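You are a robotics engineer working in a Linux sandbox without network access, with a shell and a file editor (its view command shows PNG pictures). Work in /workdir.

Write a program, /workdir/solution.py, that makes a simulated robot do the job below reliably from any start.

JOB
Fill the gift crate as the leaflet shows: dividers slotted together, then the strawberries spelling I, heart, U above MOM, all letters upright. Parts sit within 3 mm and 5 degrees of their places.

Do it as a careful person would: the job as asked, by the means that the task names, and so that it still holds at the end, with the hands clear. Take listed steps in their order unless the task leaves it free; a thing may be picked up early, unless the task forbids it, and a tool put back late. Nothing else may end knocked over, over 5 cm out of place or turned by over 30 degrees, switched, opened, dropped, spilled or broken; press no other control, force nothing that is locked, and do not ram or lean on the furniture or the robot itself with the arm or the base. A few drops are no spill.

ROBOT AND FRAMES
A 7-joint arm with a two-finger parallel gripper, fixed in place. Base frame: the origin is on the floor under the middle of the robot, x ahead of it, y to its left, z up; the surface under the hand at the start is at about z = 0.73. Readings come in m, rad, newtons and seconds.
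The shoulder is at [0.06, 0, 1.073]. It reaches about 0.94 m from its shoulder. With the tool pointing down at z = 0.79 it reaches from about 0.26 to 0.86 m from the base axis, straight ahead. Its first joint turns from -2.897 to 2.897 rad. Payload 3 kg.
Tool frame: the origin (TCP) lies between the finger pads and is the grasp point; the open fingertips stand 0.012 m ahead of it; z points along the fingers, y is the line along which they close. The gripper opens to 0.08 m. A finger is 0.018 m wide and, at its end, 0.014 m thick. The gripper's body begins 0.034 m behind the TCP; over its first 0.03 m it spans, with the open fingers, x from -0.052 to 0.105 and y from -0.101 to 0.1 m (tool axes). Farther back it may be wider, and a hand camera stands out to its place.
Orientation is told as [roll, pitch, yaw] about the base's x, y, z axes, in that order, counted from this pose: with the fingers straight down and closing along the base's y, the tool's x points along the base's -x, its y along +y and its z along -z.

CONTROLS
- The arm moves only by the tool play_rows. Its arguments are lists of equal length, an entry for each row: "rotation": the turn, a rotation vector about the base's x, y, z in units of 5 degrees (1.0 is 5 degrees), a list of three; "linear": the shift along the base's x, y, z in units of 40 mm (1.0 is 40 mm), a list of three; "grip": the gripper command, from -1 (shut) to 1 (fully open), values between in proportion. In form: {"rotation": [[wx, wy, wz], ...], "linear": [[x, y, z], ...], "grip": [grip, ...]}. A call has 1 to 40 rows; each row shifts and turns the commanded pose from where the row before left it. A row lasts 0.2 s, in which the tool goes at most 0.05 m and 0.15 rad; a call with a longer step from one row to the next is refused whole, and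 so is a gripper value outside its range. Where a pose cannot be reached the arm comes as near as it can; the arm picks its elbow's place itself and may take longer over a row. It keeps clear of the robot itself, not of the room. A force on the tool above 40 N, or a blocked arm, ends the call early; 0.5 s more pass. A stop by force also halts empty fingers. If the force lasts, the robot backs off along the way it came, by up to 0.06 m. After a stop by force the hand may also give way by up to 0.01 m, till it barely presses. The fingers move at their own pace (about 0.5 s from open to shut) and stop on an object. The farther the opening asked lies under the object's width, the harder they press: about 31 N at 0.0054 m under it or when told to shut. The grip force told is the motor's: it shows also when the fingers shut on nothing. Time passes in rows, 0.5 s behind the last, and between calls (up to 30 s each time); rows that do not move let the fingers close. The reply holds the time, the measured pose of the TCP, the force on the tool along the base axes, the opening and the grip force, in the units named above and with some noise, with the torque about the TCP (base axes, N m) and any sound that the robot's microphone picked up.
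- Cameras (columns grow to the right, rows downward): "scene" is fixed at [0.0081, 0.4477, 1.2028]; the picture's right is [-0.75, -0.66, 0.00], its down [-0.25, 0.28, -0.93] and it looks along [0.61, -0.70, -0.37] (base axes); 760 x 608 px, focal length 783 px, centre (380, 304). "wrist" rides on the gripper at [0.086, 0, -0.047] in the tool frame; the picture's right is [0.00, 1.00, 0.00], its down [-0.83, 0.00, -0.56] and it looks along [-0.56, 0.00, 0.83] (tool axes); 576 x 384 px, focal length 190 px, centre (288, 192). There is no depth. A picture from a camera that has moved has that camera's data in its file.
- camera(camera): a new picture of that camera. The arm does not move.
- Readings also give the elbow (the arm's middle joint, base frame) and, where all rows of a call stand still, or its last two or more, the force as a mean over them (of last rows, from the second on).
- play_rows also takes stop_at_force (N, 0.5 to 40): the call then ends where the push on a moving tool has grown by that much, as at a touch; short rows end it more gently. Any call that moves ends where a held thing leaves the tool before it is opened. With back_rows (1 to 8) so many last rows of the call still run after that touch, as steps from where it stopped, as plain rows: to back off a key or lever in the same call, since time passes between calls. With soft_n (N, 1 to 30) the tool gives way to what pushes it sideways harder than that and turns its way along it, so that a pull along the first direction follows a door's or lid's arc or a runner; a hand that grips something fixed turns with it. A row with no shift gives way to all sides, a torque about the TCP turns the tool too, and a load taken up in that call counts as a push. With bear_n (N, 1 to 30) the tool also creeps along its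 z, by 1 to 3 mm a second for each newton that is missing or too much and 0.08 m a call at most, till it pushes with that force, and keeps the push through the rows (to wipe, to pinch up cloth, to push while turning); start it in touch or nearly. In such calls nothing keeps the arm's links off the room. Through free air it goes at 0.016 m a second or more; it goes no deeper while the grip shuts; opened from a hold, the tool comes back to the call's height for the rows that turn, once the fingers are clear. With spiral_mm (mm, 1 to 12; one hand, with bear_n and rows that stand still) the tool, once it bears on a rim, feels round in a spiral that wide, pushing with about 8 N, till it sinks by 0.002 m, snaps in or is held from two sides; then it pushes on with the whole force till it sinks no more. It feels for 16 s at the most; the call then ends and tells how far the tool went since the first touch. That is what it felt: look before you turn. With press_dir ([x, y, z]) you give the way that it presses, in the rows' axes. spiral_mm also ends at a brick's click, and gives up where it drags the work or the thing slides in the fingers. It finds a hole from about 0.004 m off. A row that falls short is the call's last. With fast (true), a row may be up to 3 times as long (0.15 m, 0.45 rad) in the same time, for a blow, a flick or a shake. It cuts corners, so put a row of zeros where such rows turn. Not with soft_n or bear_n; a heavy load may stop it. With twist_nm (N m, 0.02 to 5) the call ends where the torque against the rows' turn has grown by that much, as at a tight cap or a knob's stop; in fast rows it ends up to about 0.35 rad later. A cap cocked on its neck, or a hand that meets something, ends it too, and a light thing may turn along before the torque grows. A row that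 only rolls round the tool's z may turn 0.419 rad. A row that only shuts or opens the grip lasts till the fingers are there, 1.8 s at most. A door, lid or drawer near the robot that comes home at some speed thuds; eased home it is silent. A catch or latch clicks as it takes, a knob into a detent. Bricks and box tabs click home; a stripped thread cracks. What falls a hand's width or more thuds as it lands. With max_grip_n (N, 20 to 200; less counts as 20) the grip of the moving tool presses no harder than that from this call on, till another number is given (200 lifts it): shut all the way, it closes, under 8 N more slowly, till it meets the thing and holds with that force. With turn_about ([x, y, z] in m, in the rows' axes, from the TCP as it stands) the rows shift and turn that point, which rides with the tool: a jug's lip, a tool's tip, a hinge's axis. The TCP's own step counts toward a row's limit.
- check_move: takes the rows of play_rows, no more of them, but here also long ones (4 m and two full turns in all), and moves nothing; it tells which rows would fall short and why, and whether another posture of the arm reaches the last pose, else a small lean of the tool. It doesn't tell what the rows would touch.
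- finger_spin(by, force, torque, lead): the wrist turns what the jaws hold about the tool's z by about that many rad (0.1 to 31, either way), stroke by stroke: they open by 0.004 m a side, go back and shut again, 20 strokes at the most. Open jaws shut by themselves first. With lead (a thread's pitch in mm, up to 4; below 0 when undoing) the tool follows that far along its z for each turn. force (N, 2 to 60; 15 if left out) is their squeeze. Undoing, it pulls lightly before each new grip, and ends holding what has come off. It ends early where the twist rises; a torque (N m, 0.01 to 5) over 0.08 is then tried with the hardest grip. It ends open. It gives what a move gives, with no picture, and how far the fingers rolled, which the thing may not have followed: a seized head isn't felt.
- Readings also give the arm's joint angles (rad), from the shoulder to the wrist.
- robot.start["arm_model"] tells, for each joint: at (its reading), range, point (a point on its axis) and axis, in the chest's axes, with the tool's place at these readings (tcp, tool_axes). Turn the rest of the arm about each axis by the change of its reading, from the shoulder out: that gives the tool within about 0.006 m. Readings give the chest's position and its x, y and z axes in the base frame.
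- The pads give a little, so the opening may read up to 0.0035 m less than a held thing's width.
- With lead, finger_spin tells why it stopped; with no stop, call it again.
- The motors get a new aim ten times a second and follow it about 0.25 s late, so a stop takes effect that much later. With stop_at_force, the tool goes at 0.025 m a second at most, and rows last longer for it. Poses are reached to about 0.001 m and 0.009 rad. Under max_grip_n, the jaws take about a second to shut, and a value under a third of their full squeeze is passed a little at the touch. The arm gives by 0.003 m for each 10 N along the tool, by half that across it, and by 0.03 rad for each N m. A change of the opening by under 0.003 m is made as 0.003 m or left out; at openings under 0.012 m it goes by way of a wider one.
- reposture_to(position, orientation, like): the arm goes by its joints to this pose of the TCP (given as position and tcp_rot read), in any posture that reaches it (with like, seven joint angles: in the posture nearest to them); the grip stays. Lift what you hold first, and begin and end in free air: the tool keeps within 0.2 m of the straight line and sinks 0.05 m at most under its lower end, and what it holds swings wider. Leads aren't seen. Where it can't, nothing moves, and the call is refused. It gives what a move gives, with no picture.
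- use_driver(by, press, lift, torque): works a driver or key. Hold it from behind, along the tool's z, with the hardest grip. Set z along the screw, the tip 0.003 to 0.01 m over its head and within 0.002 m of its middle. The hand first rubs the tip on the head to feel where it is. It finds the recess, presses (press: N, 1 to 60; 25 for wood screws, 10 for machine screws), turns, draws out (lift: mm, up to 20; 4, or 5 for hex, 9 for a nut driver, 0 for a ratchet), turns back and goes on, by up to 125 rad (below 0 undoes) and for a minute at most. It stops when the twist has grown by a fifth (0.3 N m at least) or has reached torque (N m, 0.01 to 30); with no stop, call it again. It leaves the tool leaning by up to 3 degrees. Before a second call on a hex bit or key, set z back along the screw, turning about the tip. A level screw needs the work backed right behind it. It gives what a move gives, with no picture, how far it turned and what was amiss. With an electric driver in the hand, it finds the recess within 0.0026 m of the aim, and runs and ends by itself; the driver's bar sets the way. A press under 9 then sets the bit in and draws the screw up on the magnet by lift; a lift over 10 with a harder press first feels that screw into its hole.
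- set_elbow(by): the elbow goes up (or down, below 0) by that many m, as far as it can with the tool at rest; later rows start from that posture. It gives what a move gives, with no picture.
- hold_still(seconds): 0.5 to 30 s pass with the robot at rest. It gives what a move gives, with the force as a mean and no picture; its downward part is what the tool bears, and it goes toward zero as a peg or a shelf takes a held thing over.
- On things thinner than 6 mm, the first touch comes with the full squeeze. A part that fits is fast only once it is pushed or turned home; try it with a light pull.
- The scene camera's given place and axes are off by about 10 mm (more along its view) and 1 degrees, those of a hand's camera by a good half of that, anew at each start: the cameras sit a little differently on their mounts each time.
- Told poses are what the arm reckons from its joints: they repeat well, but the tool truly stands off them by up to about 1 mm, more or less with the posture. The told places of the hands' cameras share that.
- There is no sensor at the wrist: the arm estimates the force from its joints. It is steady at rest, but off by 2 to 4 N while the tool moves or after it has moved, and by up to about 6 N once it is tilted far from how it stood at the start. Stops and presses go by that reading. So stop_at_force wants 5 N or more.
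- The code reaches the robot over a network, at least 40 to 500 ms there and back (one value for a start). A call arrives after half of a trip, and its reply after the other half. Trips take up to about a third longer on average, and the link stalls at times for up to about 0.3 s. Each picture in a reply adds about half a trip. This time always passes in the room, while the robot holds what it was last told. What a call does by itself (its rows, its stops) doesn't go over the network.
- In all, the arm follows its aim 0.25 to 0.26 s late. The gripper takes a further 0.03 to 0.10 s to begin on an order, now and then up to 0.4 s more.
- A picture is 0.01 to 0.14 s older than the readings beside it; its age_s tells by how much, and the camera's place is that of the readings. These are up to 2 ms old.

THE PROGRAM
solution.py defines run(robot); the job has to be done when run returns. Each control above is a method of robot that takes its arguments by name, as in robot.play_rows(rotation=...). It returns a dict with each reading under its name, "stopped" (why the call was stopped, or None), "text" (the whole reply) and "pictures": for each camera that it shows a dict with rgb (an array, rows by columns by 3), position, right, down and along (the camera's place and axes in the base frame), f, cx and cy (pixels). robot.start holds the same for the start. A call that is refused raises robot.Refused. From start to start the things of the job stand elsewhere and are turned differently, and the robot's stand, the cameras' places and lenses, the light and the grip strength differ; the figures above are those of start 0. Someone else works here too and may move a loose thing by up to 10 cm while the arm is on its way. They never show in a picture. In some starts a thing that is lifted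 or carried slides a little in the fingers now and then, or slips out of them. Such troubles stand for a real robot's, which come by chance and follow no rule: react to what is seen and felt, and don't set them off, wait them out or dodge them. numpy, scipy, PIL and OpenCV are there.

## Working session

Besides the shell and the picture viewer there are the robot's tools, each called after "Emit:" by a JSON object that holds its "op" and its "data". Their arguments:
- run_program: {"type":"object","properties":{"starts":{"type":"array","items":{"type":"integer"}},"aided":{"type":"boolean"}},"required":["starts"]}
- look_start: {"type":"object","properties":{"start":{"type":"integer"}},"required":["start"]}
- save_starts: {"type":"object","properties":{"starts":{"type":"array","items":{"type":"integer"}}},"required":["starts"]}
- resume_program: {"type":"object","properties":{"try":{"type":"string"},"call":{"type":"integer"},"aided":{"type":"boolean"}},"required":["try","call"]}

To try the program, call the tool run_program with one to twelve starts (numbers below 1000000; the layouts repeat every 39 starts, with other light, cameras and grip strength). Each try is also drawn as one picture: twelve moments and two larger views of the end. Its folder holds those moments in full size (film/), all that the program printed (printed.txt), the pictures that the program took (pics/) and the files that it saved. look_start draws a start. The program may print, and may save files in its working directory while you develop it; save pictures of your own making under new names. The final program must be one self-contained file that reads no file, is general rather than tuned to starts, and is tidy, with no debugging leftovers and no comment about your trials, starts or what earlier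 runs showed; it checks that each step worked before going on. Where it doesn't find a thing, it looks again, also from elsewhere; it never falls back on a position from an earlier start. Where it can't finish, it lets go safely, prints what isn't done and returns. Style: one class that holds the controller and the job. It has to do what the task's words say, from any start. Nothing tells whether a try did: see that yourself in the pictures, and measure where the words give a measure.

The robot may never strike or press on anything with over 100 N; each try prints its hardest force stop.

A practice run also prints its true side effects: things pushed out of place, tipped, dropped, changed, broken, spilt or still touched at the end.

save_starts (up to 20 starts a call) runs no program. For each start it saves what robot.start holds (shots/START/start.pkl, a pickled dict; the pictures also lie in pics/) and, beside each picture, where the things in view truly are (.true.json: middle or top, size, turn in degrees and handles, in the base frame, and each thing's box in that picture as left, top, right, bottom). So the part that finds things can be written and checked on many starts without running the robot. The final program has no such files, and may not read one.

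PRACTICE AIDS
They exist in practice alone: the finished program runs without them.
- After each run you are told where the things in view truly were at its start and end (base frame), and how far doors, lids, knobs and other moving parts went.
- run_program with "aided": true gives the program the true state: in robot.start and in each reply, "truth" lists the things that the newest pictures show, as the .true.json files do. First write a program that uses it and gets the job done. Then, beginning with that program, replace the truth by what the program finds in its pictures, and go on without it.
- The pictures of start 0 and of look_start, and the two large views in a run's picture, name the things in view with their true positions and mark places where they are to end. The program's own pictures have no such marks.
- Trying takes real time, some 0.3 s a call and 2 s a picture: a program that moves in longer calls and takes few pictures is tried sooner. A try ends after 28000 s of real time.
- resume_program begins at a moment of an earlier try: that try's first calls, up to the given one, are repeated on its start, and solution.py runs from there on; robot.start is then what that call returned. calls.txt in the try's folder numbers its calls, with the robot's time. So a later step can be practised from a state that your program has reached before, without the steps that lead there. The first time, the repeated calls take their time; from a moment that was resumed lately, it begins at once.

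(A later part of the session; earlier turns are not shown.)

```bash
cd /workdir && sed -n 1,520p solution.py
```

```text
"""Fills the gift crate: three dividers, then the berries I, heart, U above M, O, M.

Things are found by fitting models of their edges to the hand camera's pictures. Poses are
4 x 4 matrices in the base frame; a thing's origin is the middle of its underside.
"""
from itertools import product
from types import SimpleNamespace

import cv2
import numpy as np
from numpy.linalg import inv, norm
from scipy.interpolate import CubicSpline
from scipy.ndimage import gaussian_filter
from scipy.spatial import cKDTree
from scipy.spatial.transform import Rotation

MM = 1e-3
DEG = np.pi / 180
TABLE_Z = 0.73
SHOULDER = np.array([0.06, 0.0, 1.073])
UPPER_ARM, FOREARM = 0.3266, 0.3928
FINGERTIP = 12 * MM

CRATE_HALF = np.array([92, 76]) * MM
CRATE_INNER = np.array([82, 66]) * MM
CRATE_HEIGHT = 30 * MM
CRATE_FLOOR = 6 * MM
CRATE_REACH = 0.8
SLOT_X = 28 * MM
RACK_TOP = 8 * MM
RACK_PITCH = 40 * MM
DIVIDER_HEIGHT = 24 * MM
BERRY_AXIS = 19.5 * MM
BERRY_WIDEST = 8 * MM
SURE = 0.6


# ---------------------------------------------------------------- geometry

def turn(x=0.0, y=0.0, z=0.0):
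    return cv2.Rodrigues(np.array([x, y, z], float))[0]


def frame(rotation=None, position=(0, 0, 0)):
    pose = np.eye(4)
    pose[:3, 3] = position
    if rotation is not None:
        pose[:3, :3] = rotation
    return pose


def level(x, y, z, yaw=0.0):
    return frame(turn(z=yaw), (x, y, z))


def raised(pose, by):
    return level(0, 0, by) @ pose


def from_twist(twist):
    return frame(turn(*twist[3:]), twist[:3])


def to_twist(pose):
    return np.r_[pose[:3, 3], Rotation.from_matrix(pose[:3, :3]).as_rotvec()]


def apply(pose, points):
    return np.asarray(points) @ pose[:3, :3].T + pose[:3, 3]


def unit(vectors):
    return vectors / np.maximum(norm(vectors, axis=-1, keepdims=True), 1e-12)


def wrap(angle):
    return (angle + np.pi) % (2 * np.pi) - np.pi


def yaw_of(pose):
    return np.arctan2(pose[1, 0] - pose[0, 1], pose[0, 0] + pose[1, 1])


def tilt_of(pose):
    return np.arccos(np.clip(pose[2, 2], -1, 1))


def apart(a, b):
    """Level distance between two poses."""
    return norm(a[:2, 3] - b[:2, 3])


def swing_between(a, b):
    return norm(to_twist(inv(a) @ b)[3:])


def azimuth(point):
    return np.arctan2(point[1] - SHOULDER[1], point[0] - SHOULDER[0])


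def box(x0, x1, y0, y1, z0, z1):
    return np.sort(np.array([[x0, y0, z0], [x1, y1, z1]]), axis=0)


def blocked(points, eye, boxes):
    """Which of the points have one of the boxes between them and the eye."""
    ray = eye - points
    ray = np.where(np.abs(ray) < 1e-9, 1e-9, ray)[:, None]
    a = (boxes[:, 0] + 1e-4 - points[:, None]) / ray
    b = (boxes[:, 1] - 1e-4 - points[:, None]) / ray
    enter, leave = np.minimum(a, b).max(2), np.maximum(a, b).min(2)
    return ((enter < leave) & (leave > 0) & (enter < 1)).any(1)


def gap_to_boxes(points, boxes):
    """The least distance from any of the points to any of the boxes, below zero for a point inside."""
    outside = np.maximum(boxes[:, 0] - points[:, None], points[:, None] - boxes[:, 1])
    return (norm(np.maximum(outside, 0), axis=2) + np.minimum(outside.max(2), 0)).min()


def corners_of(boxes):
    return np.stack([np.where(ends, boxes[:, 1], boxes[:, 0]) for ends in product((0, 1), repeat=3)], 1)


# ---------------------------------------------------------------- shapes of the things

def along_lines(lines, step):
    """Points and their directions along straight lines given by their two ends."""
    points, directions = [], []
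    for start, end, *own_step in lines:
        start, span = np.array(start, float), np.subtract(end, start)
        count = max(1, round(norm(span) / (own_step[0] if own_step else step)))
        points.append(start + np.outer((np.arange(count) + 0.5) / count, span))
        directions.append(np.tile(unit(span), (count, 1)))
    return np.vstack(points), np.vstack(directions)


def crate_shape():
    (x, y), (xi, yi), top, floor = CRATE_HALF, CRATE_INNER, CRATE_HEIGHT, CRATE_FLOOR
    mouth, slot = 6 * MM, 2.2 * MM
    lines = []
    for a, b in product((1, -1), repeat=2):
        for z in (0, top):
            lines += [((0, a * y, z), (b * x, a * y, z)), ((a * x, 0, z), (a * x, b * y, z))]
        lines += [((0, a * yi, floor), (b * xi, a * yi, floor), 10 * MM),
                  ((a * xi, 0, floor), (a * xi, b * yi, floor), 10 * MM),
                  ((a * xi, b * mouth, top), (a * xi, b * yi, top)),
                  ((0, a * yi, top), (b * (SLOT_X - mouth), a * yi, top)),
                  ((b * (SLOT_X + mouth), a * yi, top), (b * xi, a * yi, top)),
                  ((a * x, b * y, 0), (a * x, b * y, top))]
        sides = [(a * xi, b * slot), (b * (SLOT_X - slot), a * yi), (b * (SLOT_X + slot), a * yi)]
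        lines += [((u, v, floor + 3 * MM), (u, v, top - 5 * MM)) for u, v in sides]
    points, directions = along_lines(lines, 5 * MM)
    walls = [box(-x, x, a * yi, a * y, 0, top) for a in (1, -1)]
    walls += [box(a * xi, a * x, -y, y, 0, top) for a in (1, -1)]
    return SimpleNamespace(name="crate", points=points, directions=directions, body=None,
                           solid=points[points[:, 2] > floor], plate=box(-x, x, -y, y, 0, floor),
                           boxes=np.array(walls + [box(-x, x, -y, y, 0, floor)]))


def rack_shape():
    x, y = 95 * MM, 60 * MM
    lines = [line for a in (1, -1) for z in (0, RACK_TOP)
             for line in (((-x, a * y, z), (x, a * y, z)), ((a * x, -y, z), (a * x, y, z)))]
    points, directions = along_lines(lines, 5 * MM)
    cleats = [(side * u * MM, k * RACK_PITCH + v * MM, RACK_TOP + 8 * MM)
              for side, u, k, v in product((1, -1), (47, 55, 63), (-1, 0, 1), (-9, -3, 3, 9))]
    plate = box(-x, x, -y, y, 0, RACK_TOP)
    return SimpleNamespace(name="rack", points=points, directions=directions, body=None,
                           solid=np.vstack([cleats, points]), plate=plate, boxes=np.array([plate]))


def leaflet_shape():
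    """A board that leans back from its front edge, where its origin lies."""
    x, depth, top = 0.21, 0.15, 0.265
    steps = [box(-x, x, (k + 0.5) / 12 * depth, depth, 0, (k + 0.45) / 12 * top) for k in range(12)]
    board = [(u, v * depth, v * top) for u in np.linspace(-x, x, 29) for v in np.linspace(0, 1, 21)]
    return SimpleNamespace(name="leaflet", body=None, solid=np.array(board), boxes=np.array(steps))


def divider_shape(name, length, notches, notched_edge):
    """A slat along x whose notches reach from one edge (0 below, 1 above) to its middle."""
    x, y, top = length / 2, 2 * MM, DIVIDER_HEIGHT
    cuts = [-x] + [notch + side * 5 * MM for notch in notches for side in (-1, 1)] + [x]
    rim, back = (0, top) if notched_edge == 0 else (top, 0)
    lines, sides = [], []
    for a in (1, -1):
        lines += [((u, a * y, rim), (v, a * y, rim)) for u, v in zip(cuts[::2], cuts[1::2])]
        lines += [((-x, a * y, back), (x, a * y, back))]
        lines += [((a * x, -0.6 * y, z), (a * x, 0.6 * y, z), 0.6 * MM) for z in (0, top)]
        lines += [((a * x, b * y, 0), (a * x, b * y, top), 3 * MM) for b in (1, -1)]
        sides += [((notch + b * 2.2 * MM, a * y, 0.85 * rim + 0.15 * back),
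                   (notch + b * 2.2 * MM, a * y, 0.55 * rim + 0.45 * back), 2.4 * MM)
                  for notch in notches for b in (1, -1)]
    points, directions = along_lines(lines + sides, 5 * MM)
    middle = np.array([0, 0, top / 2])
    faces = np.sign(points - middle) * (np.abs(points - middle) > np.array([x, y, top / 2]) - 1e-6)
    return SimpleNamespace(
        name=name, points=points, directions=directions, faces=faces, notches=along_lines(sides, MM)[0],
        body=None, solid=points, length=length, middle=middle, boxes=np.array([box(-x, x, -y, y, 0, top)]))


def evenly_around(count):
    """Directions spread evenly over the sphere."""
    z, angle = np.linspace(-1, 1, count), np.arange(count) * np.pi * (3 - np.sqrt(5))
    return np.c_[np.sqrt(1 - z ** 2) * np.cos(angle), np.sqrt(1 - z ** 2) * np.sin(angle), z]


def egg_radius(y):
    return np.interp(y, EGG_Y, EGG_RADII)


def cup_radii(z):
    return CUP_FOOT + np.multiply.outer(z / CUP_HEIGHT, CUP_RIM - CUP_FOOT)


def oval(radii, z, count):
    angle = np.arange(count) * 2 * np.pi / count
    return np.c_[radii[0] * np.cos(angle), radii[1] * np.sin(angle), np.full(count, z)]


def behind_berry(points, towards):
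    """Which of a berry's own points its egg or its cup hides in these directions."""
    x, y, z = (points[:, None] + np.arange(1, 46, 2)[:, None] * MM * towards[..., None, :]).transpose(2, 0, 1)
    wall = np.hypot(*(np.stack([x, y], -1) / cup_radii(np.clip(z, 0, CUP_HEIGHT))).transpose(2, 0, 1))
    in_cup = (z > 0.3 * MM) & (z < CUP_HEIGHT - 0.3 * MM) & (wall < 0.97)
    return (in_cup | (np.hypot(x, z - BERRY_AXIS) < egg_radius(y) - 0.6 * MM)).any(1)


def berry_form():
    """What all berries share: an egg that lies along y in an oval cup, with leaves at +y. Its skin is
    a sample of the surface, with the area that each point shows towards each of the DIRECTIONS."""
    spokes = oval((1, 1), 0, 40)[:, [0, 2, 1]]
    egg = EGG_RADII[:, None, None] * spokes + np.c_[0 * EGG_Y, EGG_Y, 0 * EGG_Y + BERRY_AXIS][:, None]
    egg_normals = unit(spokes - np.gradient(EGG_RADII, EGG_Y)[:, None, None] * np.array([0, 1, 0]))
    egg, egg_normals = egg.reshape(-1, 3), egg_normals.reshape(-1, 3)
    ball = evenly_around(170)
    on_egg = (unit(egg - [0, 0, BERRY_AXIS]) @ ball.T).argmax(0)
    on_egg = on_egg[egg[on_egg, 2] > CUP_HEIGHT]
    wall = np.vstack([oval(cup_radii(z), z, 22) for z in np.array([2, 6, 10]) * MM])
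    foot = np.vstack([oval(CUP_FOOT * size, 0, count) for size, count in ((0.2, 3), (0.55, 9), (0.88, 16))])
    gap = np.vstack([oval(CUP_RIM * size, CUP_HEIGHT, 26) for size in (0.76, 0.93)])
    gap = gap[np.hypot(gap[:, 0], CUP_HEIGHT - BERRY_AXIS) > egg_radius(gap[:, 1])]
    leaves = np.vstack([spokes[::5] * r * MM + [0, (21.5 + 0.4 * r) * MM, BERRY_AXIS] for r in (5, 11)])
    parts = [(COAT, egg[on_egg], egg_normals[on_egg], 25), (CUP, wall, unit(wall * [1, 0.7, 0] - [0, 0, 9 * MM]), 25),
             (CUP, foot, [0, 0, -1], 32), (GAP, gap, [0, 0, 1], 18), (LEAF, leaves, [0, 0, 0], 10)]
    skin = np.vstack([points for _, points, _, _ in parts])
    kinds = np.concatenate([[kind] * len(points) for kind, points, _, _ in parts])
    facing = np.vstack([np.broadcast_to(normals, points.shape) * area for _, points, normals, area in parts])
    shown = np.where(kinds == LEAF, 10, np.maximum(DIRECTIONS @ facing.T, 0))
    shown *= np.array([~behind_berry(skin, direction) for direction in DIRECTIONS])
    solid = np.vstack([skin[kinds != GAP], oval(CUP_RIM, CUP_HEIGHT, 30)])
    hull = np.vstack([egg[1::2], leaves] + [oval(cup_radii(z), z, 40) for z in np.linspace(0, CUP_HEIGHT, 4)])
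    return SimpleNamespace(body=egg, body_normals=egg_normals, skin=skin, kinds=kinds, solid=solid, hull=hull,
                           shown=(shown / shown.sum(1).mean()).astype(np.float32), middle=np.array([0, 0, 17 * MM]),
                           boxes=np.array([box(-18, 18, -6, 21, 0, 32), box(-11, 11, -24, 27, 0, 38)]) * MM)


def berry_shape(name, letter_sign, colour, strokes):
    """A berry with a raised letter that is lighter (+1) or darker (-1) than its coat. Strokes are
    given in mm as seen from above."""
    def on_coat(flat):
        r = egg_radius(flat[:, 1]) + 0.6 * MM
        return np.c_[flat, BERRY_AXIS + np.sqrt(r ** 2 - flat[:, 0] ** 2)]

    lines = [(a, b) for stroke in strokes for a, b in zip(stroke, stroke[1:])]
    flat, flat_directions = along_lines(np.array(lines) * MM, 1.2 * MM)
    points, body, normals = on_coat(flat), BERRY.body, BERRY.body_normals
    to_letter = norm(body[:, None] - points, axis=2)
    bare = (to_letter.min(1) > 3 * MM) & (body[:, 2] > 17 * MM) & (np.abs(body[:, 1] + 2 * MM) < 19 * MM)
    return SimpleNamespace(
        **vars(BERRY), name=name, points=points, normals=normals[to_letter.argmin(0)],
        directions=unit(on_coat(flat + 1e-4 * flat_directions) - points), letter_sign=letter_sign,
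        colour=np.array(colour), coat=body[bare][::3], coat_normals=normals[bare][::3])


def finger_boxes(opening, margin=0.0):
    """The fingers in the hand's frame: the pads, and the wider parts behind them."""
    gap = opening / 2
    boxes = [box(-x, x, side * (gap + y0), side * (gap + y1), z0, z1) for side in (1, -1)
             for x, y0, y1, z0, z1 in np.array([(9, 0, 14, -12, 10), (11, 4, 22, 6, 22),
                                                (12, 2, 30, 20, 50)]) * MM]
    return np.array(boxes) + np.array([[-margin], [margin]])


def hand_boxes(opening):
    body, camera = box(-40, 52, -101, 101, 34, 120), box(-108, -40, -25, 25, 30, 90)
    wrist = box(-70, 70, -70, 70, 120, 300)
    return np.vstack([finger_boxes(opening), np.array([body, camera, wrist]) * MM])


def thing(shape, pose, sure=True):
    return SimpleNamespace(shape=shape, pose=pose, sure=sure)


def is_divider(shape):
    return shape is LONG or shape is SHORT


def mirrored(half):
    return [half, [(-x, y) for x, y in half]]


DIRECTIONS = evenly_around(1200)
NEAREST_DIRECTION = cKDTree(DIRECTIONS)
BERRY_SWEEP = np.linspace(0, np.pi, 33)
EGG_Y = -23.5 * MM + 43.5 * MM * (1 - np.cos(BERRY_SWEEP)) / 2
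EGG_RADII = CubicSpline(np.linspace(0, np.pi, 9), [0, 4.7, 9.1, 13.0, 16.1, 17.3, 16.1, 10.9, 0],
                        bc_type="natural")(BERRY_SWEEP) * MM
CUP_FOOT, CUP_RIM, CUP_HEIGHT = np.array([16, 20]) * MM, np.array([20.5, 25]) * MM, 11 * MM
COAT, CUP, GAP, LEAF, LETTER = range(5)
CUP_COLOUR, GAP_COLOUR = np.array([0.35, -0.06, -1.25]), np.array([0.25, 0.05, -1.95])
LEAF_COLOUR, SLAT_COLOUR = np.array([0.05, -0.35, -1.1]), np.array([0.26, -0.17, -0.25])
BERRY = berry_form()
CRATE = crate_shape()
RACK = rack_shape()
LEAFLET = leaflet_shape()
LONG = divider_shape("long divider", 172 * MM, (-SLOT_X, SLOT_X), 1)
SHORT = divider_shape("short divider", 140 * MM, (0,), 0)
BERRY_I = berry_shape("berry I", -1, (0.135, 0.11, 0.15), [
    [(0, -5), (0, 13.2)], [(-5.4, -5), (5.4, -5)], [(-5.4, 13.2), (5.4, 13.2)]])
BERRY_HEART = berry_shape("berry heart", 1, (0.95, 0.13, -0.6), mirrored(
    [(0, 8.3), (0.9, 10.6), (3.6, 12.8), (7.6, 12.0), (9.6, 8.2), (7.8, 3.4), (1.0, -3.2), (0, -5)]))
BERRY_U = berry_shape("berry U", -1, (0.40, 0.24, -0.05), mirrored(
    [(7.3, 13.2), (7.3, 1.0), (6.3, -2.0), (3.7, -4.2), (0, -5)]))
BERRY_M = berry_shape("berry M", 1, (0.27, 0.04, -0.9), mirrored([(8.2, -6), (8.2, 13.3), (0, 0.3)]))
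BERRY_O = berry_shape("berry O", -1, (0.34, -0.21, -0.35), mirrored(
    [(7.3 * np.sin(a), 4.1 + 9.1 * np.cos(a)) for a in np.linspace(0, np.pi, 9)]))
BERRIES = (BERRY_I, BERRY_HEART, BERRY_U, BERRY_M, BERRY_O)

# ---------------------------------------------------------------- pictures

def make_view(picture, mount=np.eye(4)):
    """A picture with its camera; mount is the camera's true pose within its told one. Light and colour are
    told relative to the table, which is the least red of the large surfaces whatever the camera's cast."""
    axes = np.array([picture[key] for key in ("right", "down", "along")], float).T
    told = frame(Rotation.from_matrix(axes).as_matrix(), picture["position"])
    image = np.asarray(picture["rgb"], np.float32)
    logs = np.log(cv2.GaussianBlur(image, (0, 0), 0.7) + 10)
    chroma = logs[..., ::2] - logs[..., 1:2]
    lit = logs[..., 1] > np.median(logs[..., 1]) - 0.6
    table = np.median(logs[lit & (chroma[..., 0] < np.percentile(chroma[lit, 0], 10) + 0.07)], axis=0)
    return SimpleNamespace(
        image=image, light=logs.mean(2) - table.mean(), chroma=chroma - (table[::2] - table[1]),
        told=told, pose=told @ mount, focal=float(picture["f"]), screens=[], slopes={},
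        centre=np.array([picture["cx"], picture["cy"]]) - 0.5, size=np.array(image.shape[1::-1]))


def screened(view, things):
    """The same view, in which these things are known to hide what lies behind them."""
    screens = view.screens + [(each.pose, each.shape.boxes) for each in things]
    return SimpleNamespace(**{**vars(view), "screens": screens})


def project(view, points):
    """Pixels of points given in the camera's frame."""
    return points[..., :2] / np.maximum(points[..., 2:], 1e-3) * view.focal + view.centre


def sample(image, pixels, how=cv2.INTER_LINEAR):
    grid = pixels.reshape(len(pixels), -1, 2).astype(np.float32)
    return cv2.remap(image, grid, None, how).reshape(pixels.shape[:-1] + image.shape[2:])


def in_sight(view, pose, points):
    """Which of a thing's points are in the picture and behind none of the view's screens."""
    local = apply(inv(view.pose) @ pose, points)
    pixels = project(view, local)
    seen = (local[:, 2] > 0.02) & (pixels > 4).all(1) & (pixels < view.size - 5).all(1)
    for place, boxes in view.screens:
        back = inv(place)
        seen &= ~blocked(apply(back @ pose, points), (back @ view.pose)[:3, 3], boxes)
    return seen


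def berry_edges(shape, camera):
    """The egg's outline, the cup's rim and foot, and both flanks of the letter's strokes, as this
    camera sees them."""
    local = apply(camera, shape.body)
    hull = cv2.convexHull((local[:, :2] / local[:, 2:]).astype(np.float32), returnPoints=False)
    ring = shape.body[hull[:, 0]]
    ring = np.vstack([ring, ring[:1]])
    eye = inv(camera)[:3, 3]
    arc = np.r_[0, np.cumsum(norm(np.diff(unit(ring - eye), axis=0), axis=1))]
    even = np.linspace(0, arc[-1], 64, endpoint=False)
    rings = [np.stack([np.interp(even, arc, ring[:, k]) for k in range(3)], -1),
             oval(CUP_RIM, CUP_HEIGHT, 44), oval(CUP_FOOT, 0, 32)]
    outline = np.vstack(rings)
    ahead = np.vstack([unit(np.roll(each, -1, 0) - np.roll(each, 1, 0)) for each in rings])
    bare = ~behind_berry(outline, unit(eye - outline)) & (outline[:, 1] < 18.5 * MM)
    bare[:64] &= rings[0][:, 2] > CUP_HEIGHT
    bare[-32:] &= eye[2] < 0
    sight = unit(shape.points - eye)
    facing = (sight * shape.normals).sum(1) < -0.3
    stroke, direction = shape.points[facing], shape.directions[facing]
    aside = 1.2 * MM * unit(np.cross(direction, sight[facing]))
    points = np.vstack([outline[bare], stroke + aside, stroke - aside])
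    directions = np.vstack([ahead[bare], direction, -direction])
    signs = np.r_[np.zeros(bare.sum()), np.full(2 * len(stroke), -shape.letter_sign)]
    free = norm(points[:, None] - shape.points, axis=2).min(1) > 1.1 * MM
    return points[free], directions[free], signs[free]


def visible_edges(view, shape, pose):
    """Edge points of a thing with their pixels, normals and the sign of the step in brightness
    along the normal (0 where either may be)."""
    camera = inv(view.pose) @ pose
    if shape.body is None:
        own = ~blocked(shape.points, inv(camera)[:3, 3], shape.boxes)
        points, directions, signs = shape.points[own], shape.directions[own], np.zeros(own.sum())
    else:
        points, directions, signs = berry_edges(shape, camera)
    pixels = project(view, apply(camera, points))
    ahead = project(view, apply(camera, points + MM * directions)) - pixels
    scale = view.focal * MM / np.maximum(apply(camera, points)[:, 2], 1e-3)
    seen = in_sight(view, pose, points) & (norm(ahead, axis=1) > 0.15 * scale)
    return points[seen], pixels[seen], unit(ahead[seen, ::-1] * [1, -1]), signs[seen]


def match_edges(view, shape, pose, reach):
    """Looks for the picture's edges within reach (pixels) of the model's."""
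    points, pixels, normals, signs = visible_edges(view, shape, pose)
    if not len(points):
        return SimpleNamespace(points=points, pixels=pixels, normals=normals, offsets=np.zeros(0), weights=np.zeros(0))
    steps = np.arange(-reach - 1, reach + 1.01, 0.5)
    tangents = normals[:, ::-1] * [1, -1]
    grid = (pixels[:, None, None] + steps[:, None, None] * normals[:, None, None]
            + np.array([[-1], [0], [1]]) * tangents[:, None, None])
    colours = sample(view.image, grid, cv2.INTER_CUBIC).mean(2)
    change = colours[:, 2:] - colours[:, :-2]
    strength = np.where(signs[:, None] == 0, norm(change, axis=2), signs[:, None] * change.sum(2) / 1.7)
    before, here, after = strength[:, :-2], strength[:, 1:-1], strength[:, 2:]
    steps = steps[2:-2]
    merit = np.where((here > before) & (here >= after), here, 0) / (1 + (steps / (0.6 * reach)) ** 2)
    best = np.arange(len(points)), merit.argmax(1)
    bend = np.minimum(before[best] - 2 * here[best] + after[best], -1e-6)
    offsets = steps[best[1]] + np.clip(0.25 * (before[best] - after[best]) / bend, -0.5, 0.5)
    weights = np.clip((here[best] - 4) / 8, 0, 1) * (merit[best] > 0)
    return SimpleNamespace(points=points, pixels=pixels + offsets[:, None] * normals,
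                           normals=normals, offsets=offsets, weights=weights)


def edge_equations(view, match, camera, softness):
    """Misfits of matched edges, their robust weights, and how they change with a twist of the
    thing and with a twist of the camera."""
    local = apply(camera, match.points)
    misfit = ((project(view, local) - match.pixels) * match.normals).sum(1)
    pull = np.c_[match.normals, -(match.normals * local[:, :2]).sum(1) / local[:, 2]]
    pull *= view.focal / local[:, 2:]
    own = pull @ camera[:3, :3]
    weights = match.weights / (1 + (misfit / softness) ** 2)
    return misfit, weights, np.c_[own, np.cross(match.points, own)], -np.c_[pull, np.cross(local, pull)]


def fit(views, shape, pose, freedom, reaches=(4, 3, 2, 2)):
    """Refines a pose on the edges in the views. Freedom tells how far (mm, degrees, in the
    thing's axes) it is expected to lie from the given pose. The quality is the share of the
    model's edges that the pictures bear out."""
    prior = pose
    stiffness = np.diag(1 / (np.array(freedom) * [MM, MM, MM, DEG, DEG, DEG]) ** 2)
    for reach in reaches:
        matches = [match_edges(view, shape, pose, reach) for view in views]
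        for _ in range(4):
            normal, drive = stiffness.copy(), -stiffness @ to_twist(inv(prior) @ pose)
            for view, match in zip(views, matches):
                misfit, weights, slope, _ = edge_equations(view, match, inv(view.pose) @ pose, reach / 4)
                normal += slope.T @ (slope * weights[:, None])
                drive -= slope.T @ (misfit * weights)
            pose = pose @ from_twist(np.linalg.solve(normal, drive))
    matches = [match_edges(view, shape, pose, 2) for view in views]
    good = np.concatenate([m.weights * (np.abs(m.offsets) < 0.9) for m in matches])
    points = np.vstack([m.points for m in matches])
    return SimpleNamespace(shape=shape, pose=pose, sure=True, view_count=len(views), matches=matches,
                           points=points, good=good, quality=good.sum() / max(len(good), 30))


def slope_images(view, blur):
    """Slopes of the brightness and of the colour, as a vector and as a tensor, kept below one."""
    if blur not in view.slopes:
        smooth = cv2.GaussianBlur(np.dstack([view.light, view.chroma]), (0, 0), blur)
        gx, gy = (cv2.Sobel(smooth, cv2.CV_32F, *order) * blur / 8 for order in ((1, 0), (0, 1)))
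        xx, xy, yy = (gx * gx).sum(2), (gx * gy).sum(2), (gy * gy).sum(2)
        size = xx + yy + 0.04 ** 2
        view.slopes[blur] = (np.dstack([gx[..., 0], gy[..., 0]]) / np.sqrt(size)[..., None],
                             np.dstack([xx - yy, 2 * xy]) / size[..., None])
    return view.slopes[blur]


def level_grid(radius, step):
    line = np.arange(-(radius // step), radius // step + 1) * step
    return np.array([(x, y, 0) for x in line for y in line if np.hypot(x, y) <= radius])


def search(view, shape, poses, radius, keep=1):
    """Shifts each pose over a level grid and returns those whose edges agree best."""
    distance = max((inv(view.pose) @ poses[0])[2, 3], 0.05)
    step = max(1.2 * distance / view.focal, radius / 12)
    vector, tensor = slope_images(view, 1.0 if step < 2 * distance / view.focal else 2.0)
    shifts, ranked = level_grid(radius, step), []
    for pose in poses:
        points, _, normals, signs = visible_edges(view, shape, pose)
        if len(points) < 20:
            continue
        every = slice(None, None, 1 + len(points) // 150)
        points, (nx, ny), signs = points[every], normals[every].T, signs[every]
        pixels = project(view, apply(inv(view.pose) @ pose, points) + (shifts @ view.pose[:3, :3])[:, None])
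        merit = (sample(tensor, pixels) * np.c_[nx * nx - ny * ny, 2 * nx * ny]).sum(2)
        if signs.any():
            merit = np.where(signs == 0, merit, signs * (sample(vector, pixels) * np.c_[nx, ny]).sum(2))
        merit = merit.sum(1) / (len(points) + 10)
        ranked.append((merit.max(), frame(None, shifts[merit.argmax()]) @ pose))
    return [pose for _, pose in sorted(ranked, key=lambda entry: -entry[0])[:keep]]


def from_above(view, image, z, step):
    """The image laid on the level plane at z within the arm's reach, and each cell's place."""
    x, y = np.meshgrid(np.arange(0.0, 1.05, step), np.arange(-0.95, 0.95, step), indexing="ij")
    places = np.dstack([x, y, 0 * x + z])
    local = apply(inv(view.pose), places)
    pixels = np.where(local[..., 2:] > 0.02, project(view, local), -9)
```

```bash
cd /workdir && sed -n 521,1000p solution.py
```

```text
    return sample(image, pixels), places


def disc_mean(image, radius):
    x, y = np.mgrid[-int(radius):int(radius) + 1, -int(radius):int(radius) + 1]
    disc = (np.hypot(x, y) <= radius).astype(np.float32)
    return cv2.filter2D(image, -1, disc / disc.sum())


def peaks(view, merit, places, least, spacing, count):
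    """The places of the highest peaks that are in sight and about within the arm's reach."""
    high = (merit > least) & (norm(places[..., :2] - SHOULDER[:2], axis=2) < 0.97)
    places = places[high][np.argsort(-merit[high])]
    places, found = places[in_sight(view, np.eye(4), places)], []
    while len(found) < count and len(places):
        found.append(places[0])
        places = places[norm(places - places[0], axis=1) > spacing]
    return found


def woodness(view):
    return np.clip((view.chroma[..., 0] - view.chroma[..., 1] - 0.25) / 0.15, 0, 1)


def greenness(view):
    return np.clip((0.11 - view.chroma[..., 0]) / 0.05, 0, 1) * (view.chroma[..., 1] > -0.12)


def best_of(fits):
    return max(filter(None, fits), key=lambda found: found.quality, default=None)


def distinct(fits, spacing):
    """The fits from best to worst, without those that lie on a better one."""
    kept = []
    for found in sorted(fits, key=lambda each: -each.quality):
        if all(apart(found.pose, other.pose) > spacing for other in kept):
            kept.append(found)
    return kept


def find_crate_near(view, pose, radius, calibrated=True):
    """Before the camera is calibrated, the crate may also seem to stand too high or too low."""
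    heights = [0] if calibrated else np.arange(-20, 21, 4) * MM
    freedom = (30, 30, 0.5, 0.1, 0.1, 20) if calibrated else (30, 30, 10, 2, 2, 20)
    poses = [pose @ level(0, 0, z, yaw * DEG) for z in heights for yaw in (-2, 0, 2)]
    return best_of(fit([view], CRATE, start, freedom, (5, 3, 2, 2))
                   for start in search(view, CRATE, poses, radius, keep=1 if calibrated else 6))


def is_real_crate(view, found):
    """Unlike its pictures on the leaflet, the crate stands within reach, and its rim is wood. Most of it has
    to be in sight."""
    if not found or len(found.good) < 150 or norm(found.pose[:2, 3] - SHOULDER[:2]) > CRATE_REACH:
        return False
    top = found.points[found.points[:, 2] > CRATE_HEIGHT - MM]
    rim = top[(np.abs(top[:, :2]) > CRATE_HALF - MM).any(1)] * [0.94, 0.94, 1]
    return len(rim) > 20 and sample(woodness(view), project(view, apply(inv(view.pose) @ found.pose, rim))).mean() > 0.6


def find_crate(view, calibrated=True):
    wood, places = from_above(view, woodness(view), TABLE_Z + CRATE_HEIGHT / 2, 5 * MM)
    merit = disc_mean(wood, 14) - 0.5 * disc_mean(wood, 30)
    merit *= norm(places[..., :2] - SHOULDER[:2], axis=2) < CRATE_REACH
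    best = None
    for x, y, _ in peaks(view, merit, places, 0.3, 0.07, 5):
        poses = [level(x, y, TABLE_Z, yaw) for yaw in np.arange(0, 180, 4) * DEG]
        fits = [find_crate_near(view, start, 15 * MM, calibrated)
                for start in search(view, CRATE, poses, 30 * MM, keep=2)]
        best = best_of([best] + [found for found in fits if is_real_crate(view, found)])
        if best and best.quality > 0.85:
            break
    return best


def find_leaflet(view, near):
    """The leaflet's front edge has paper behind it, and bare table before it and at its ends."""
    along = np.linspace(-0.2, 0.2, 41)
    paper = [(x, 6 * MM, 10 * MM) for x in along]
    bare = [(x, -8 * MM, 0) for x in along] + [(x, y * MM, 0) for x in (-0.23, 0.23) for y in range(0, 30, 4)]
    paper += [(x, y * MM, 1.77 * y * MM) for x in (-0.204, 0.204) for y in range(8, 100, 8)]
    green = greenness(view)
    white = (1 - green) * (1 - woodness(view)) * (view.light > -0.15)
    shifts, best = level_grid(0.2, 6 * MM), (0.55, None)
    for yaw in np.arange(-44, 45, 2) * DEG:
        pose = level(*near[:2], TABLE_Z, azimuth(near) - np.pi / 2 + yaw)
        merit = sum(sample(image, project(view, apply(inv(view.pose), apply(pose, points) + shifts[:, None]))).mean(1)
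                    for image, points in ((white - green, paper), (green - white, bare))) / 2
        if merit.max() > best[0]:
            best = merit.max(), frame(None, shifts[merit.argmax()]) @ pose
    return best[1]


def find_divider_near(view, pose, radius):
    """An upright divider that stands about at this pose; its length tells which kind it is."""
    fits = {}
    for shape in (LONG, SHORT):
        for start in search(view, shape, [pose @ level(0, 0, 0, yaw * DEG) for yaw in (-2, 0, 2)], radius):
            fits[shape.name] = fit([view], shape, start, (10, 10, 0.5, 0.5, 0.3, 5), (3, 2, 2))
    found = fits.get(LONG.name)
    if found:
        ends = [found.good[side * found.points[:, 0] > SHORT.length / 2 + 3 * MM] for side in (1, -1)]
        if min(end.mean() if len(end) else 1 for end in ends) < 0.55:
            found = fits.get(SHORT.name)
    if not found or found.quality < 0.7:
        return None
    top = [(x, 0, DIVIDER_HEIGHT - MM) for x in np.linspace(-0.45, 0.45, 15) * found.shape.length]
    chroma = sample(view.chroma, project(view, apply(inv(view.pose) @ found.pose, top)))
    return found if np.median(chroma[:, 0]) < SLAT_COLOUR[0] + 0.1 else None


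def rack_slots(rack):
    return [thing(LONG, rack @ level(0, k * RACK_PITCH, RACK_TOP)) for k in (-1, 0, 1)]


def find_dividers_in(view, rack):
    slots = rack_slots(rack)
    fits = [find_divider_near(screened(view, [other for other in slots if other is not slot]), slot.pose, 8 * MM)
            for slot in slots]
    return [found for found in fits if found]


def find_rack(view, crate):
    wood, places = from_above(view, woodness(view), TABLE_Z + RACK_TOP, 5 * MM)
    wood *= (np.abs(apply(inv(crate), places)[..., :2]) > CRATE_HALF + 15 * MM).any(2)
    fits = []
    for x, y, _ in peaks(view, disc_mean(wood, 11) - 0.5 * disc_mean(wood, 26), places, 0.2, 0.06, 4):
        poses = [level(x, y, TABLE_Z, yaw) for yaw in np.arange(0, 180, 3) * DEG]
        fits += [fit([screened(view, rack_slots(start))], RACK, start, (30, 30, 0.5, 0.1, 0.1, 20), (5, 3, 2, 2))
                 for start in search(view, RACK, poses, 45 * MM, keep=3)]
    return best_of(fits)


def colour_misfit(shape, chroma, light):
    """Squared distance from a berry's colour, in units of its usual spread."""
    spread = 0.045 + 0.09 * np.abs(shape.colour[:2])
    return (((chroma - shape.colour[:2]) / spread) ** 2).sum(-1) + ((light - shape.colour[2]) / 0.4) ** 2


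def likeness(view, shape, pose):
    """How well the picture shows the berry's letter on its coat, from 0 to 1, whichever side the light is on."""
    camera = inv(view.pose) @ pose
    seen = [points[((unit(inv(camera)[:3, 3] - points) * normals).sum(1) > 0.35) & in_sight(view, pose, points)]
            for points, normals in ((shape.coat, shape.coat_normals), (shape.points, shape.normals))]
    if min(map(len, seen)) < 8:
        return 0.0
    pixels = [project(view, apply(camera, points)) for points in seen]
    lights = [sample(view.light, each) for each in pixels]
    terms = [np.c_[points, np.ones(len(points))] for points in seen]
    shading = np.linalg.lstsq(terms[0], lights[0], rcond=None)[0]
    coat, letter = (light - term @ shading for light, term in zip(lights, terms))
    even = (colour_misfit(shape, sample(view.chroma, pixels[0]), lights[0]) < 14) & (np.abs(coat) < 0.3)
    contrast = np.clip(shape.letter_sign * (letter - coat[:, None]) / 0.25, -1, 1).mean()
    return max(contrast, 0) * min(1, even.mean() / 0.9)


def fit_berry(view, shape, pose):
    found = fit([view], shape, pose, (8, 8, 3, 2, 2, 15), (3, 2, 2, 2))
    found.quality *= likeness(view, shape, found.pose)
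    return found


def find_berry_near(view, shape, place, radius):
    """An upright berry near this place, whichever way it is turned."""
    poses = [level(*place, yaw) for yaw in np.arange(0, 360, 10) * DEG]
    starts = [search(view, shape, poses[k:k + 6], radius) for k in range(0, 36, 6)]
    return best_of(fit_berry(view, shape, start[0]) for start in starts if start)


def roundness(view, z, step):
    """For each level place, how much of a berry-sized ring of edges lies around it."""
    colours, _ = from_above(view, np.dstack([view.light, 2 * view.chroma]), z, step)
    gx, gy = (cv2.Sobel(colours, cv2.CV_32F, *order) / 8 for order in ((1, 0), (0, 1)))
    xx, xy, yy = (gx * gx).sum(2), (gx * gy).sum(2), (gy * gy).sum(2)
    size = xx + yy + 0.05 ** 2
    y, x = np.mgrid[-12:13, -12:13]
    ring = np.exp(-((np.hypot(x, y) * step - 21 * MM) / (5 * MM)) ** 2)
    angle = 2 * np.arctan2(y, x)
    return (cv2.filter2D((xx - yy) / size, -1, ring * np.cos(angle))
            + cv2.filter2D(2 * xy / size, -1, ring * np.sin(angle))) / ring.sum()


def find_berries(view, wanted):
    """The likeliest upright berries in the view, no more of each kind than are wanted."""
    z, step, berries = TABLE_Z + 2 * MM, 2.5 * MM, []
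    rings = np.clip(roundness(view, z + BERRY_AXIS, step), 0, 0.4)
    for shape in BERRIES:
        count, fits = sum(each is shape for each in wanted), []
        likely = np.exp(-colour_misfit(shape, view.chroma, view.light) / 6).astype(np.float32)
        likely, places = from_above(view, likely, z + BERRY_AXIS, step)
        for x, y, _ in peaks(view, disc_mean(likely, 5.5) * rings, places, 0.03, 0.03, 6):
            if sum(found.quality > SURE for found in fits) >= count:
                break
            found = find_berry_near(view, shape, (x, y, z), 14 * MM)
            fits = distinct(fits + [found] * bool(found and found.quality > 0.3), 20 * MM)
        berries += fits[:count]
    return distinct(berries, 20 * MM)


def solve_mount(views, matches, crate):
    """The camera's mount and the crate's pose that explain all views of the crate at once, with
    the worst view's misfit in pixels."""
    mount, start = np.eye(4), level(*crate[:2, 3], TABLE_Z, yaw_of(crate))
    stiffness = np.diag(1 / (np.array([6, 6, 6, 1, 1, 1, 50, 50, 0.3, 0.1, 0.1, 20])
                             * np.tile([MM, MM, MM, DEG, DEG, DEG], 2)) ** 2)
    for softness in (30, 10, 3, 1, 1, 0.5, 0.5, 0.5):
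        normal, worst = stiffness.copy(), 0.0
        drive = -stiffness @ np.r_[to_twist(mount), to_twist(inv(start) @ crate)]
        for view, match in zip(views, matches):
            misfit, weights, own, camera = edge_equations(view, match, inv(view.told @ mount) @ crate, softness)
            slope = np.c_[camera, own]
            normal += slope.T @ (slope * weights[:, None])
            drive -= slope.T @ (misfit * weights)
            worst = max(worst, np.percentile(np.abs(misfit[match.weights > 0.5]), 70))
        step = np.linalg.solve(normal, drive)
        mount, crate = mount @ from_twist(step[:6]), crate @ from_twist(step[6:])
    return mount, crate, worst



# ---------------------------------------------------------------- parts that lie anyhow

def poses_from(rotations, middles, shape):
    poses = np.tile(np.eye(4), (len(middles), 1, 1))
    poses[:, :3, :3] = rotations.as_matrix()
    poses[:, :3, 3] = middles - poses[:, :3, :3] @ shape.middle
    return poses


def middle_of(part):
    return apply(part.pose, part.shape.middle)


def pixels_of(view, poses, points):
    """Pixels of the points for each of many poses, and the eye's place in each pose's frame."""
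    cameras = (inv(view.pose) @ poses).astype(np.float32)
    local = points.astype(np.float32) @ cameras[:, :3, :3].transpose(0, 2, 1) + cameras[:, None, :3, 3]
    return project(view, local), -np.einsum("nij,ni->nj", cameras[:, :3, :3], cameras[:, :3, 3])


def swarm(merit, shape, poses, spread):
    """The best pose that random steps from these lead to. The steps (mm, degrees) shrink from round
    to round, while the poorer poses are given up."""
    chance, spread = np.random.default_rng(len(poses)), np.array(spread) * [MM, MM, MM, DEG, DEG, DEG]
    merits = np.concatenate([merit(poses[k:k + 3000]) for k in range(0, len(poses), 3000)])
    for stage, count in enumerate((200, 150, 100, 60, 40, 25, 15, 10, 8)):
        best = np.argsort(-merits)[:count]
        brood = min(2400 // len(best), 100)
        steps = chance.normal(size=(len(best), brood, 6)) * chance.random((len(best), brood, 1))
        steps *= spread * 0.85 ** stage
        steps[:, 0] = 0
        steps = steps.reshape(-1, 6)
        tried = np.repeat(poses[best], brood, 0) @ poses_from(Rotation.from_rotvec(steps[:, 3:]),
                                                              shape.middle + steps[:, :3], shape)
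        merits = merit(tried).reshape(-1, brood)
        poses, merits = tried.reshape(-1, brood, 4, 4)[np.arange(len(best)), merits.argmax(1)], merits.max(1)
    return poses[np.argsort(-merits)]


def colour_odds(view, colour, spread):
    """From 1 where a pixel is far likelier on a thing of this colour than elsewhere in the picture, to -1."""
    colours, step = np.dstack([view.chroma, view.light]), np.array([0.04, 0.04, 0.15])
    cells = np.ravel_multi_index(np.clip(colours / step + 24, 0, 47).astype(int).transpose(2, 0, 1), (48,) * 3)
    usual = gaussian_filter(np.bincount(cells.ravel(), minlength=48 ** 3).reshape((48,) * 3) / cells.size, 0.8)
    usual = usual.ravel()[cells] / step.prod() + 0.05
    own = np.exp(-(((colours - colour) / spread) ** 2).sum(2) / 2) / (np.prod(spread) * (2 * np.pi) ** 1.5)
    return ((own - usual) / (own + usual)).astype(np.float32)


def covered(view, pose, hulls):
    """The pixels that these convex clouds of points cover."""
    mask = np.zeros(view.light.shape, np.uint8)
    for points in hulls:
        local = apply(inv(view.pose) @ pose, points)
        if (local[:, 2] > 0.01).all():
            cv2.fillConvexPoly(mask, cv2.convexHull(np.round(project(view, local)).astype(np.int32)), 1)
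    return mask > 0


def berry_merit(views, shape, known):
    """Rates poses by how well the berry's coat, cup, leaves and letter cover pixels that look so."""
    looks = []
    for view in views:
        coat = colour_odds(view, shape.colour - [0, 0, 0.2], np.r_[0.045 + 0.09 * np.abs(shape.colour[:2]), 0.45])
        cup, gap = colour_odds(view, CUP_COLOUR, (0.08, 0.06, 0.4)), colour_odds(view, GAP_COLOUR, (0.12, 0.09, 0.4))
        leaf = cv2.dilate(colour_odds(view, LEAF_COLOUR, (0.1, 0.2, 0.4)), np.ones((3, 3)))
        stroke = cv2.morphologyEx(shape.letter_sign * view.light, cv2.MORPH_TOPHAT, np.ones((9, 9)))
        stroke = cv2.dilate(np.clip(stroke / 0.3 - 1, 0, 1), np.ones((3, 3)))
        maps = np.array([np.maximum(coat, stroke - 0.6), cup, gap, leaf + 0.6, stroke - 0.4])
        for other in known:
            if other.shape.body is not None:
                maps[:, covered(view, other.pose, [other.shape.solid])] = -0.4
        maps[:, covered(view, view.hand, corners_of(view.screens[0][1]))] = 0
        looks.append([cv2.GaussianBlur(each, (0, 0), 1.0) for each in maps])
    letter, normals = shape.points[::3], shape.normals[::3]

    def merit(poses):
        total = 0
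        for view, maps in zip(views, looks):
            pixels, eyes = pixels_of(view, poses, np.vstack([shape.skin, letter]))
            towards = unit(eyes - shape.middle)
            shown = np.hstack([shape.shown[NEAREST_DIRECTION.query(towards)[1]],
                               0.35 / len(letter) * np.maximum(towards @ normals.T, 0)])
            kinds = np.r_[shape.kinds, [LETTER] * len(letter)]
            for kind, each in enumerate(maps):
                total += (sample(each, pixels[:, kinds == kind]) * shown[:, kinds == kind]).sum(1)
        return total / len(views)
    return merit


def known_edges(view, known):
    """The pixels that lie on the straight edges of known things, or on the leaflet."""
    mask = np.zeros(view.light.shape, np.uint8)
    for other in known:
        if other.shape is LEAFLET:
            mask |= covered(view, other.pose, corners_of(other.shape.boxes))
        elif other.shape.body is None:
            _, pixels, normals, _ = visible_edges(view, other.shape, other.pose)
            ends = pixels[:, None] + np.array([[-4], [4]]) * (normals[:, None, ::-1] * [1, -1])
            cv2.polylines(mask, np.round(ends).astype(np.int32), False, 1, 2)
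    return mask


def face_points(shape):
    x = shape.length / 2 - 5 * MM
    return np.array([(u, 0, v * DIVIDER_HEIGHT) for u in np.linspace(-x, x, 10) for v in (0.27, 0.73)])


def divider_merit(views, shape, known):
    """Rates poses by how well the slat's edges lie on edges that no known thing explains, and its faces on
    even, pale wood."""
    points, directions, faces, face = shape.points[::3], shape.directions[::3], shape.faces[::3], face_points(shape)
    maps = []
    for view in views:
        tensor = slope_images(view, 1.3)[1]
        pale = colour_odds(view, SLAT_COLOUR, (0.045, 0.06, 0.45)) - 0.5 * norm(tensor, axis=2)
        for other in known:
            if is_divider(other.shape) or other.shape is LEAFLET:
                pale[covered(view, other.pose, corners_of(other.shape.boxes))] = -0.3
        maps.append((tensor * (1 - 0.8 * known_edges(view, known)[..., None].astype(np.float32)), pale))

    def merit(poses):
        total = 0
        for view, (tensor, pale) in zip(views, maps):
            pixels, eyes = pixels_of(view, poses, np.vstack([points, points + MM * directions, face]))
            pixels, ahead, inside = np.split(pixels, [len(points), 2 * len(points)], axis=1)
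            facing = sum((eyes[:, None, k] - points[:, k]) * faces[:, k] > 0 for k in range(3)) > 0
            tx, ty = unit(ahead - pixels).transpose(2, 0, 1)
            along = (sample(tensor, pixels) * np.dstack([ty * ty - tx * tx, -2 * tx * ty])).sum(2)
            total += 0.7 * (along * facing).sum(1) / np.maximum(facing.sum(1), 1) + 0.3 * sample(pale, inside).mean(1)
        return total / len(views)
    return merit


def sunk_into(other, points):
    """How deep each cloud of points reaches into the other thing, beyond a millimetre."""
    local = apply(inv(other.pose), points).astype(np.float32)
    depth = 0
    for low, high in other.shape.boxes:
        inside = np.minimum(local - low, high - local)
        depth = np.maximum(depth, np.minimum(np.minimum(inside[..., 0], inside[..., 1]), inside[..., 2]).max(-1) - MM)
    return depth


def pose_rating(views, shape, known):
    """Rates poses by the pictures, less what speaks against them: floating high, or lying within a solid."""
    merit = (divider_merit if is_divider(shape) else berry_merit)(views, shape, known)
    solids = [other for other in known if other.shape.body is None and other.shape is not LEAFLET]

    def rating(poses):
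        points = shape.solid[::5] @ poses[:, :3, :3].transpose(0, 2, 1) + poses[:, None, :3, 3]
        lowest = points[..., 2].min(1) - TABLE_Z
        sunk = sum(sunk_into(other, points) for other in solids)
        return merit(poses) - 20 * np.abs(lowest - np.clip(lowest, -MM, 45 * MM)) - 40 * sunk
    return rating


def scattered(shape, near, radius):
    """Many poses, any way up, within the radius of a point."""
    chance, count = np.random.default_rng(0), 30000 if is_divider(shape) else 8000
    angle, distance = chance.uniform(0, 2 * np.pi, count), radius * np.sqrt(chance.random(count))
    middles = np.c_[near[0] + distance * np.cos(angle), near[1] + distance * np.sin(angle),
                    TABLE_Z + chance.uniform(2, 50, count) * MM]
    if is_divider(shape):
        angles = chance.uniform(-1, 1, (count, 3)) * [np.pi, 15 * DEG, np.pi]
        return poses_from(Rotation.from_euler("xyz", angles), middles, shape)
    return poses_from(Rotation.random(count, chance), middles, shape)


def notch_contrast(views, shape, pose):
    """How much the places of a divider's notches differ from the wood beside them."""
    sides = np.unique(shape.notches * [1, 0, 1], axis=0)
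    notches = np.c_[np.round(sides[:, 0] / SLOT_X) * SLOT_X, sides[:, 1:]]
    total = 0
    for view in views:
        camera = inv(view.pose) @ pose
        face_on = unit(inv(camera)[:3, 3] - notches)[:, 1]
        inside, beside = (sample(np.dstack([view.light, 2 * view.chroma]), project(view, apply(camera, points)))
                          for points in (notches, notches + 3.5 * (sides - notches)))
        total += np.mean(np.minimum(norm(inside - beside, axis=1), 0.5) * face_on ** 2 * in_sight(view, pose, notches))
    return total


def divider_judge(views, shape, known):
    """Fits a divider, and judges it by those of its edges that are its own and by whether its faces are wood."""
    masks, face = [known_edges(view, known) for view in views], face_points(shape)

    def judged(pose):
        found = fit(views, shape, pose, (4, 4, 4, 12, 12, 12), (5, 4, 3, 2, 2))
        own = np.concatenate([mask[tuple(np.clip(match.pixels.round(), 0, view.size - 1).astype(int).T[::-1])] == 0
                              for view, mask, match in zip(views, masks, found.matches)])
        wood = np.concatenate([sample(woodness(view), project(view, apply(inv(view.pose) @ found.pose, face)))
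                               [in_sight(view, found.pose, face)] for view in views])
        edges = found.good[own].sum() / max(own.sum(), 0.65 * len(own), 90)
        found.quality = edges * min(1, wood.sum() / max(len(wood), 10) / 0.7)
        found.sure = found.quality > 0.62
        return found
    return judged


def berry_judge(views, shape, rating):
    """Fits a berry, and judges it by its edges, and by its colours or its letter."""
    def judged(pose):
        found = fit(views, shape, pose, (4, 4, 4, 12, 12, 12), (5, 4, 3, 2, 2))
        edges, colours = found.quality, rating(found.pose[None])[0]
        found.quality = 0.65 * edges + 0.35 * colours
        letter = np.median([likeness(view, shape, found.pose) for view in views])
        found.sure = (edges > 0.3 and colours > max(0.2, 0.7 - edges)) or edges * letter > SURE
        return found
    return judged


def find_anyhow(views, guess, known, radius):
    """The likeliest pose of a part within the radius of the guessed one, whichever way up it lies."""
    shape, divider = guess.shape, is_divider(guess.shape)
    rating = pose_rating(views, shape, known)
    views = [screened(view, known) for view in views]
    judged = divider_judge(views, shape, known) if divider else berry_judge(views, shape, rating)
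    found = judged(guess.pose)
    if found.quality < 0.72:
        spread = (25, 8, 8, 40, 8, 8) if divider else (8, 8, 8, 35, 35, 35)
        rough = swarm(rating, shape, scattered(shape, middle_of(guess), radius), spread)
        found = best_of([found] + [judged(pose) for pose in rough])
    if divider:
        flipped = found.pose @ frame(turn(x=np.pi), 2 * shape.middle)
        as_found, over = (notch_contrast(views, shape, pose) + 0.03 * pose[2, 2] for pose in (found.pose, flipped))
        if over > as_found:
            found = judged(flipped)
    return found


# ---------------------------------------------------------------- what the arm can do

PLACES = [SimpleNamespace(shape=shape, within=level(x * MM, y * MM, CRATE_FLOOR, yaw * DEG))
          for shape, x, y, yaw in (
              (LONG, 0, 0, 0), (SHORT, -28, 0, 90), (SHORT, 28, 0, 90),
              (BERRY_I, -56, 34, 0), (BERRY_HEART, 0, 34, 0), (BERRY_U, 56, 34, 0),
              (BERRY_M, -56, -34, 0), (BERRY_O, 0, -34, 0), (BERRY_M, 56, -34, 0))]
EMPTY_PASS_Z = TABLE_Z + 76 * MM
LADEN_PASS_Z = TABLE_Z + 51 * MM
HOVER = 48 * MM
OPEN = 80 * MM
GRIP_LIMIT = 130
ROUNDS = 22
RELEASE_LEANS = np.array([turn(y=pitch * DEG) @ turn(x=roll * DEG)
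                          for pitch in range(-35, 66, 5) for roll in range(-15, 16, 5)])

# How the fingers raise a divider that lies on the rim. Each step gives, in mm, the first pad's place from the
# divider's foot, the opening, and the height over the rim of the ledges behind the pads.
SCOOP = ((-6, 36, -3), (-2, 20, -3), (-2, 20, 9), (-2, 16, 12), (-2, 12, 15), (-2, 7, 16), (-2, 7, 28))


def wrist_turn(hand):
    """The hand's yaw as the last joint has to make it."""
    return wrap(yaw_of(hand) - azimuth(hand[:3, 3]) - 45 * DEG) + 45 * DEG


def wrist_strain(hand):
    return abs(wrist_turn(hand) - 45 * DEG)
```

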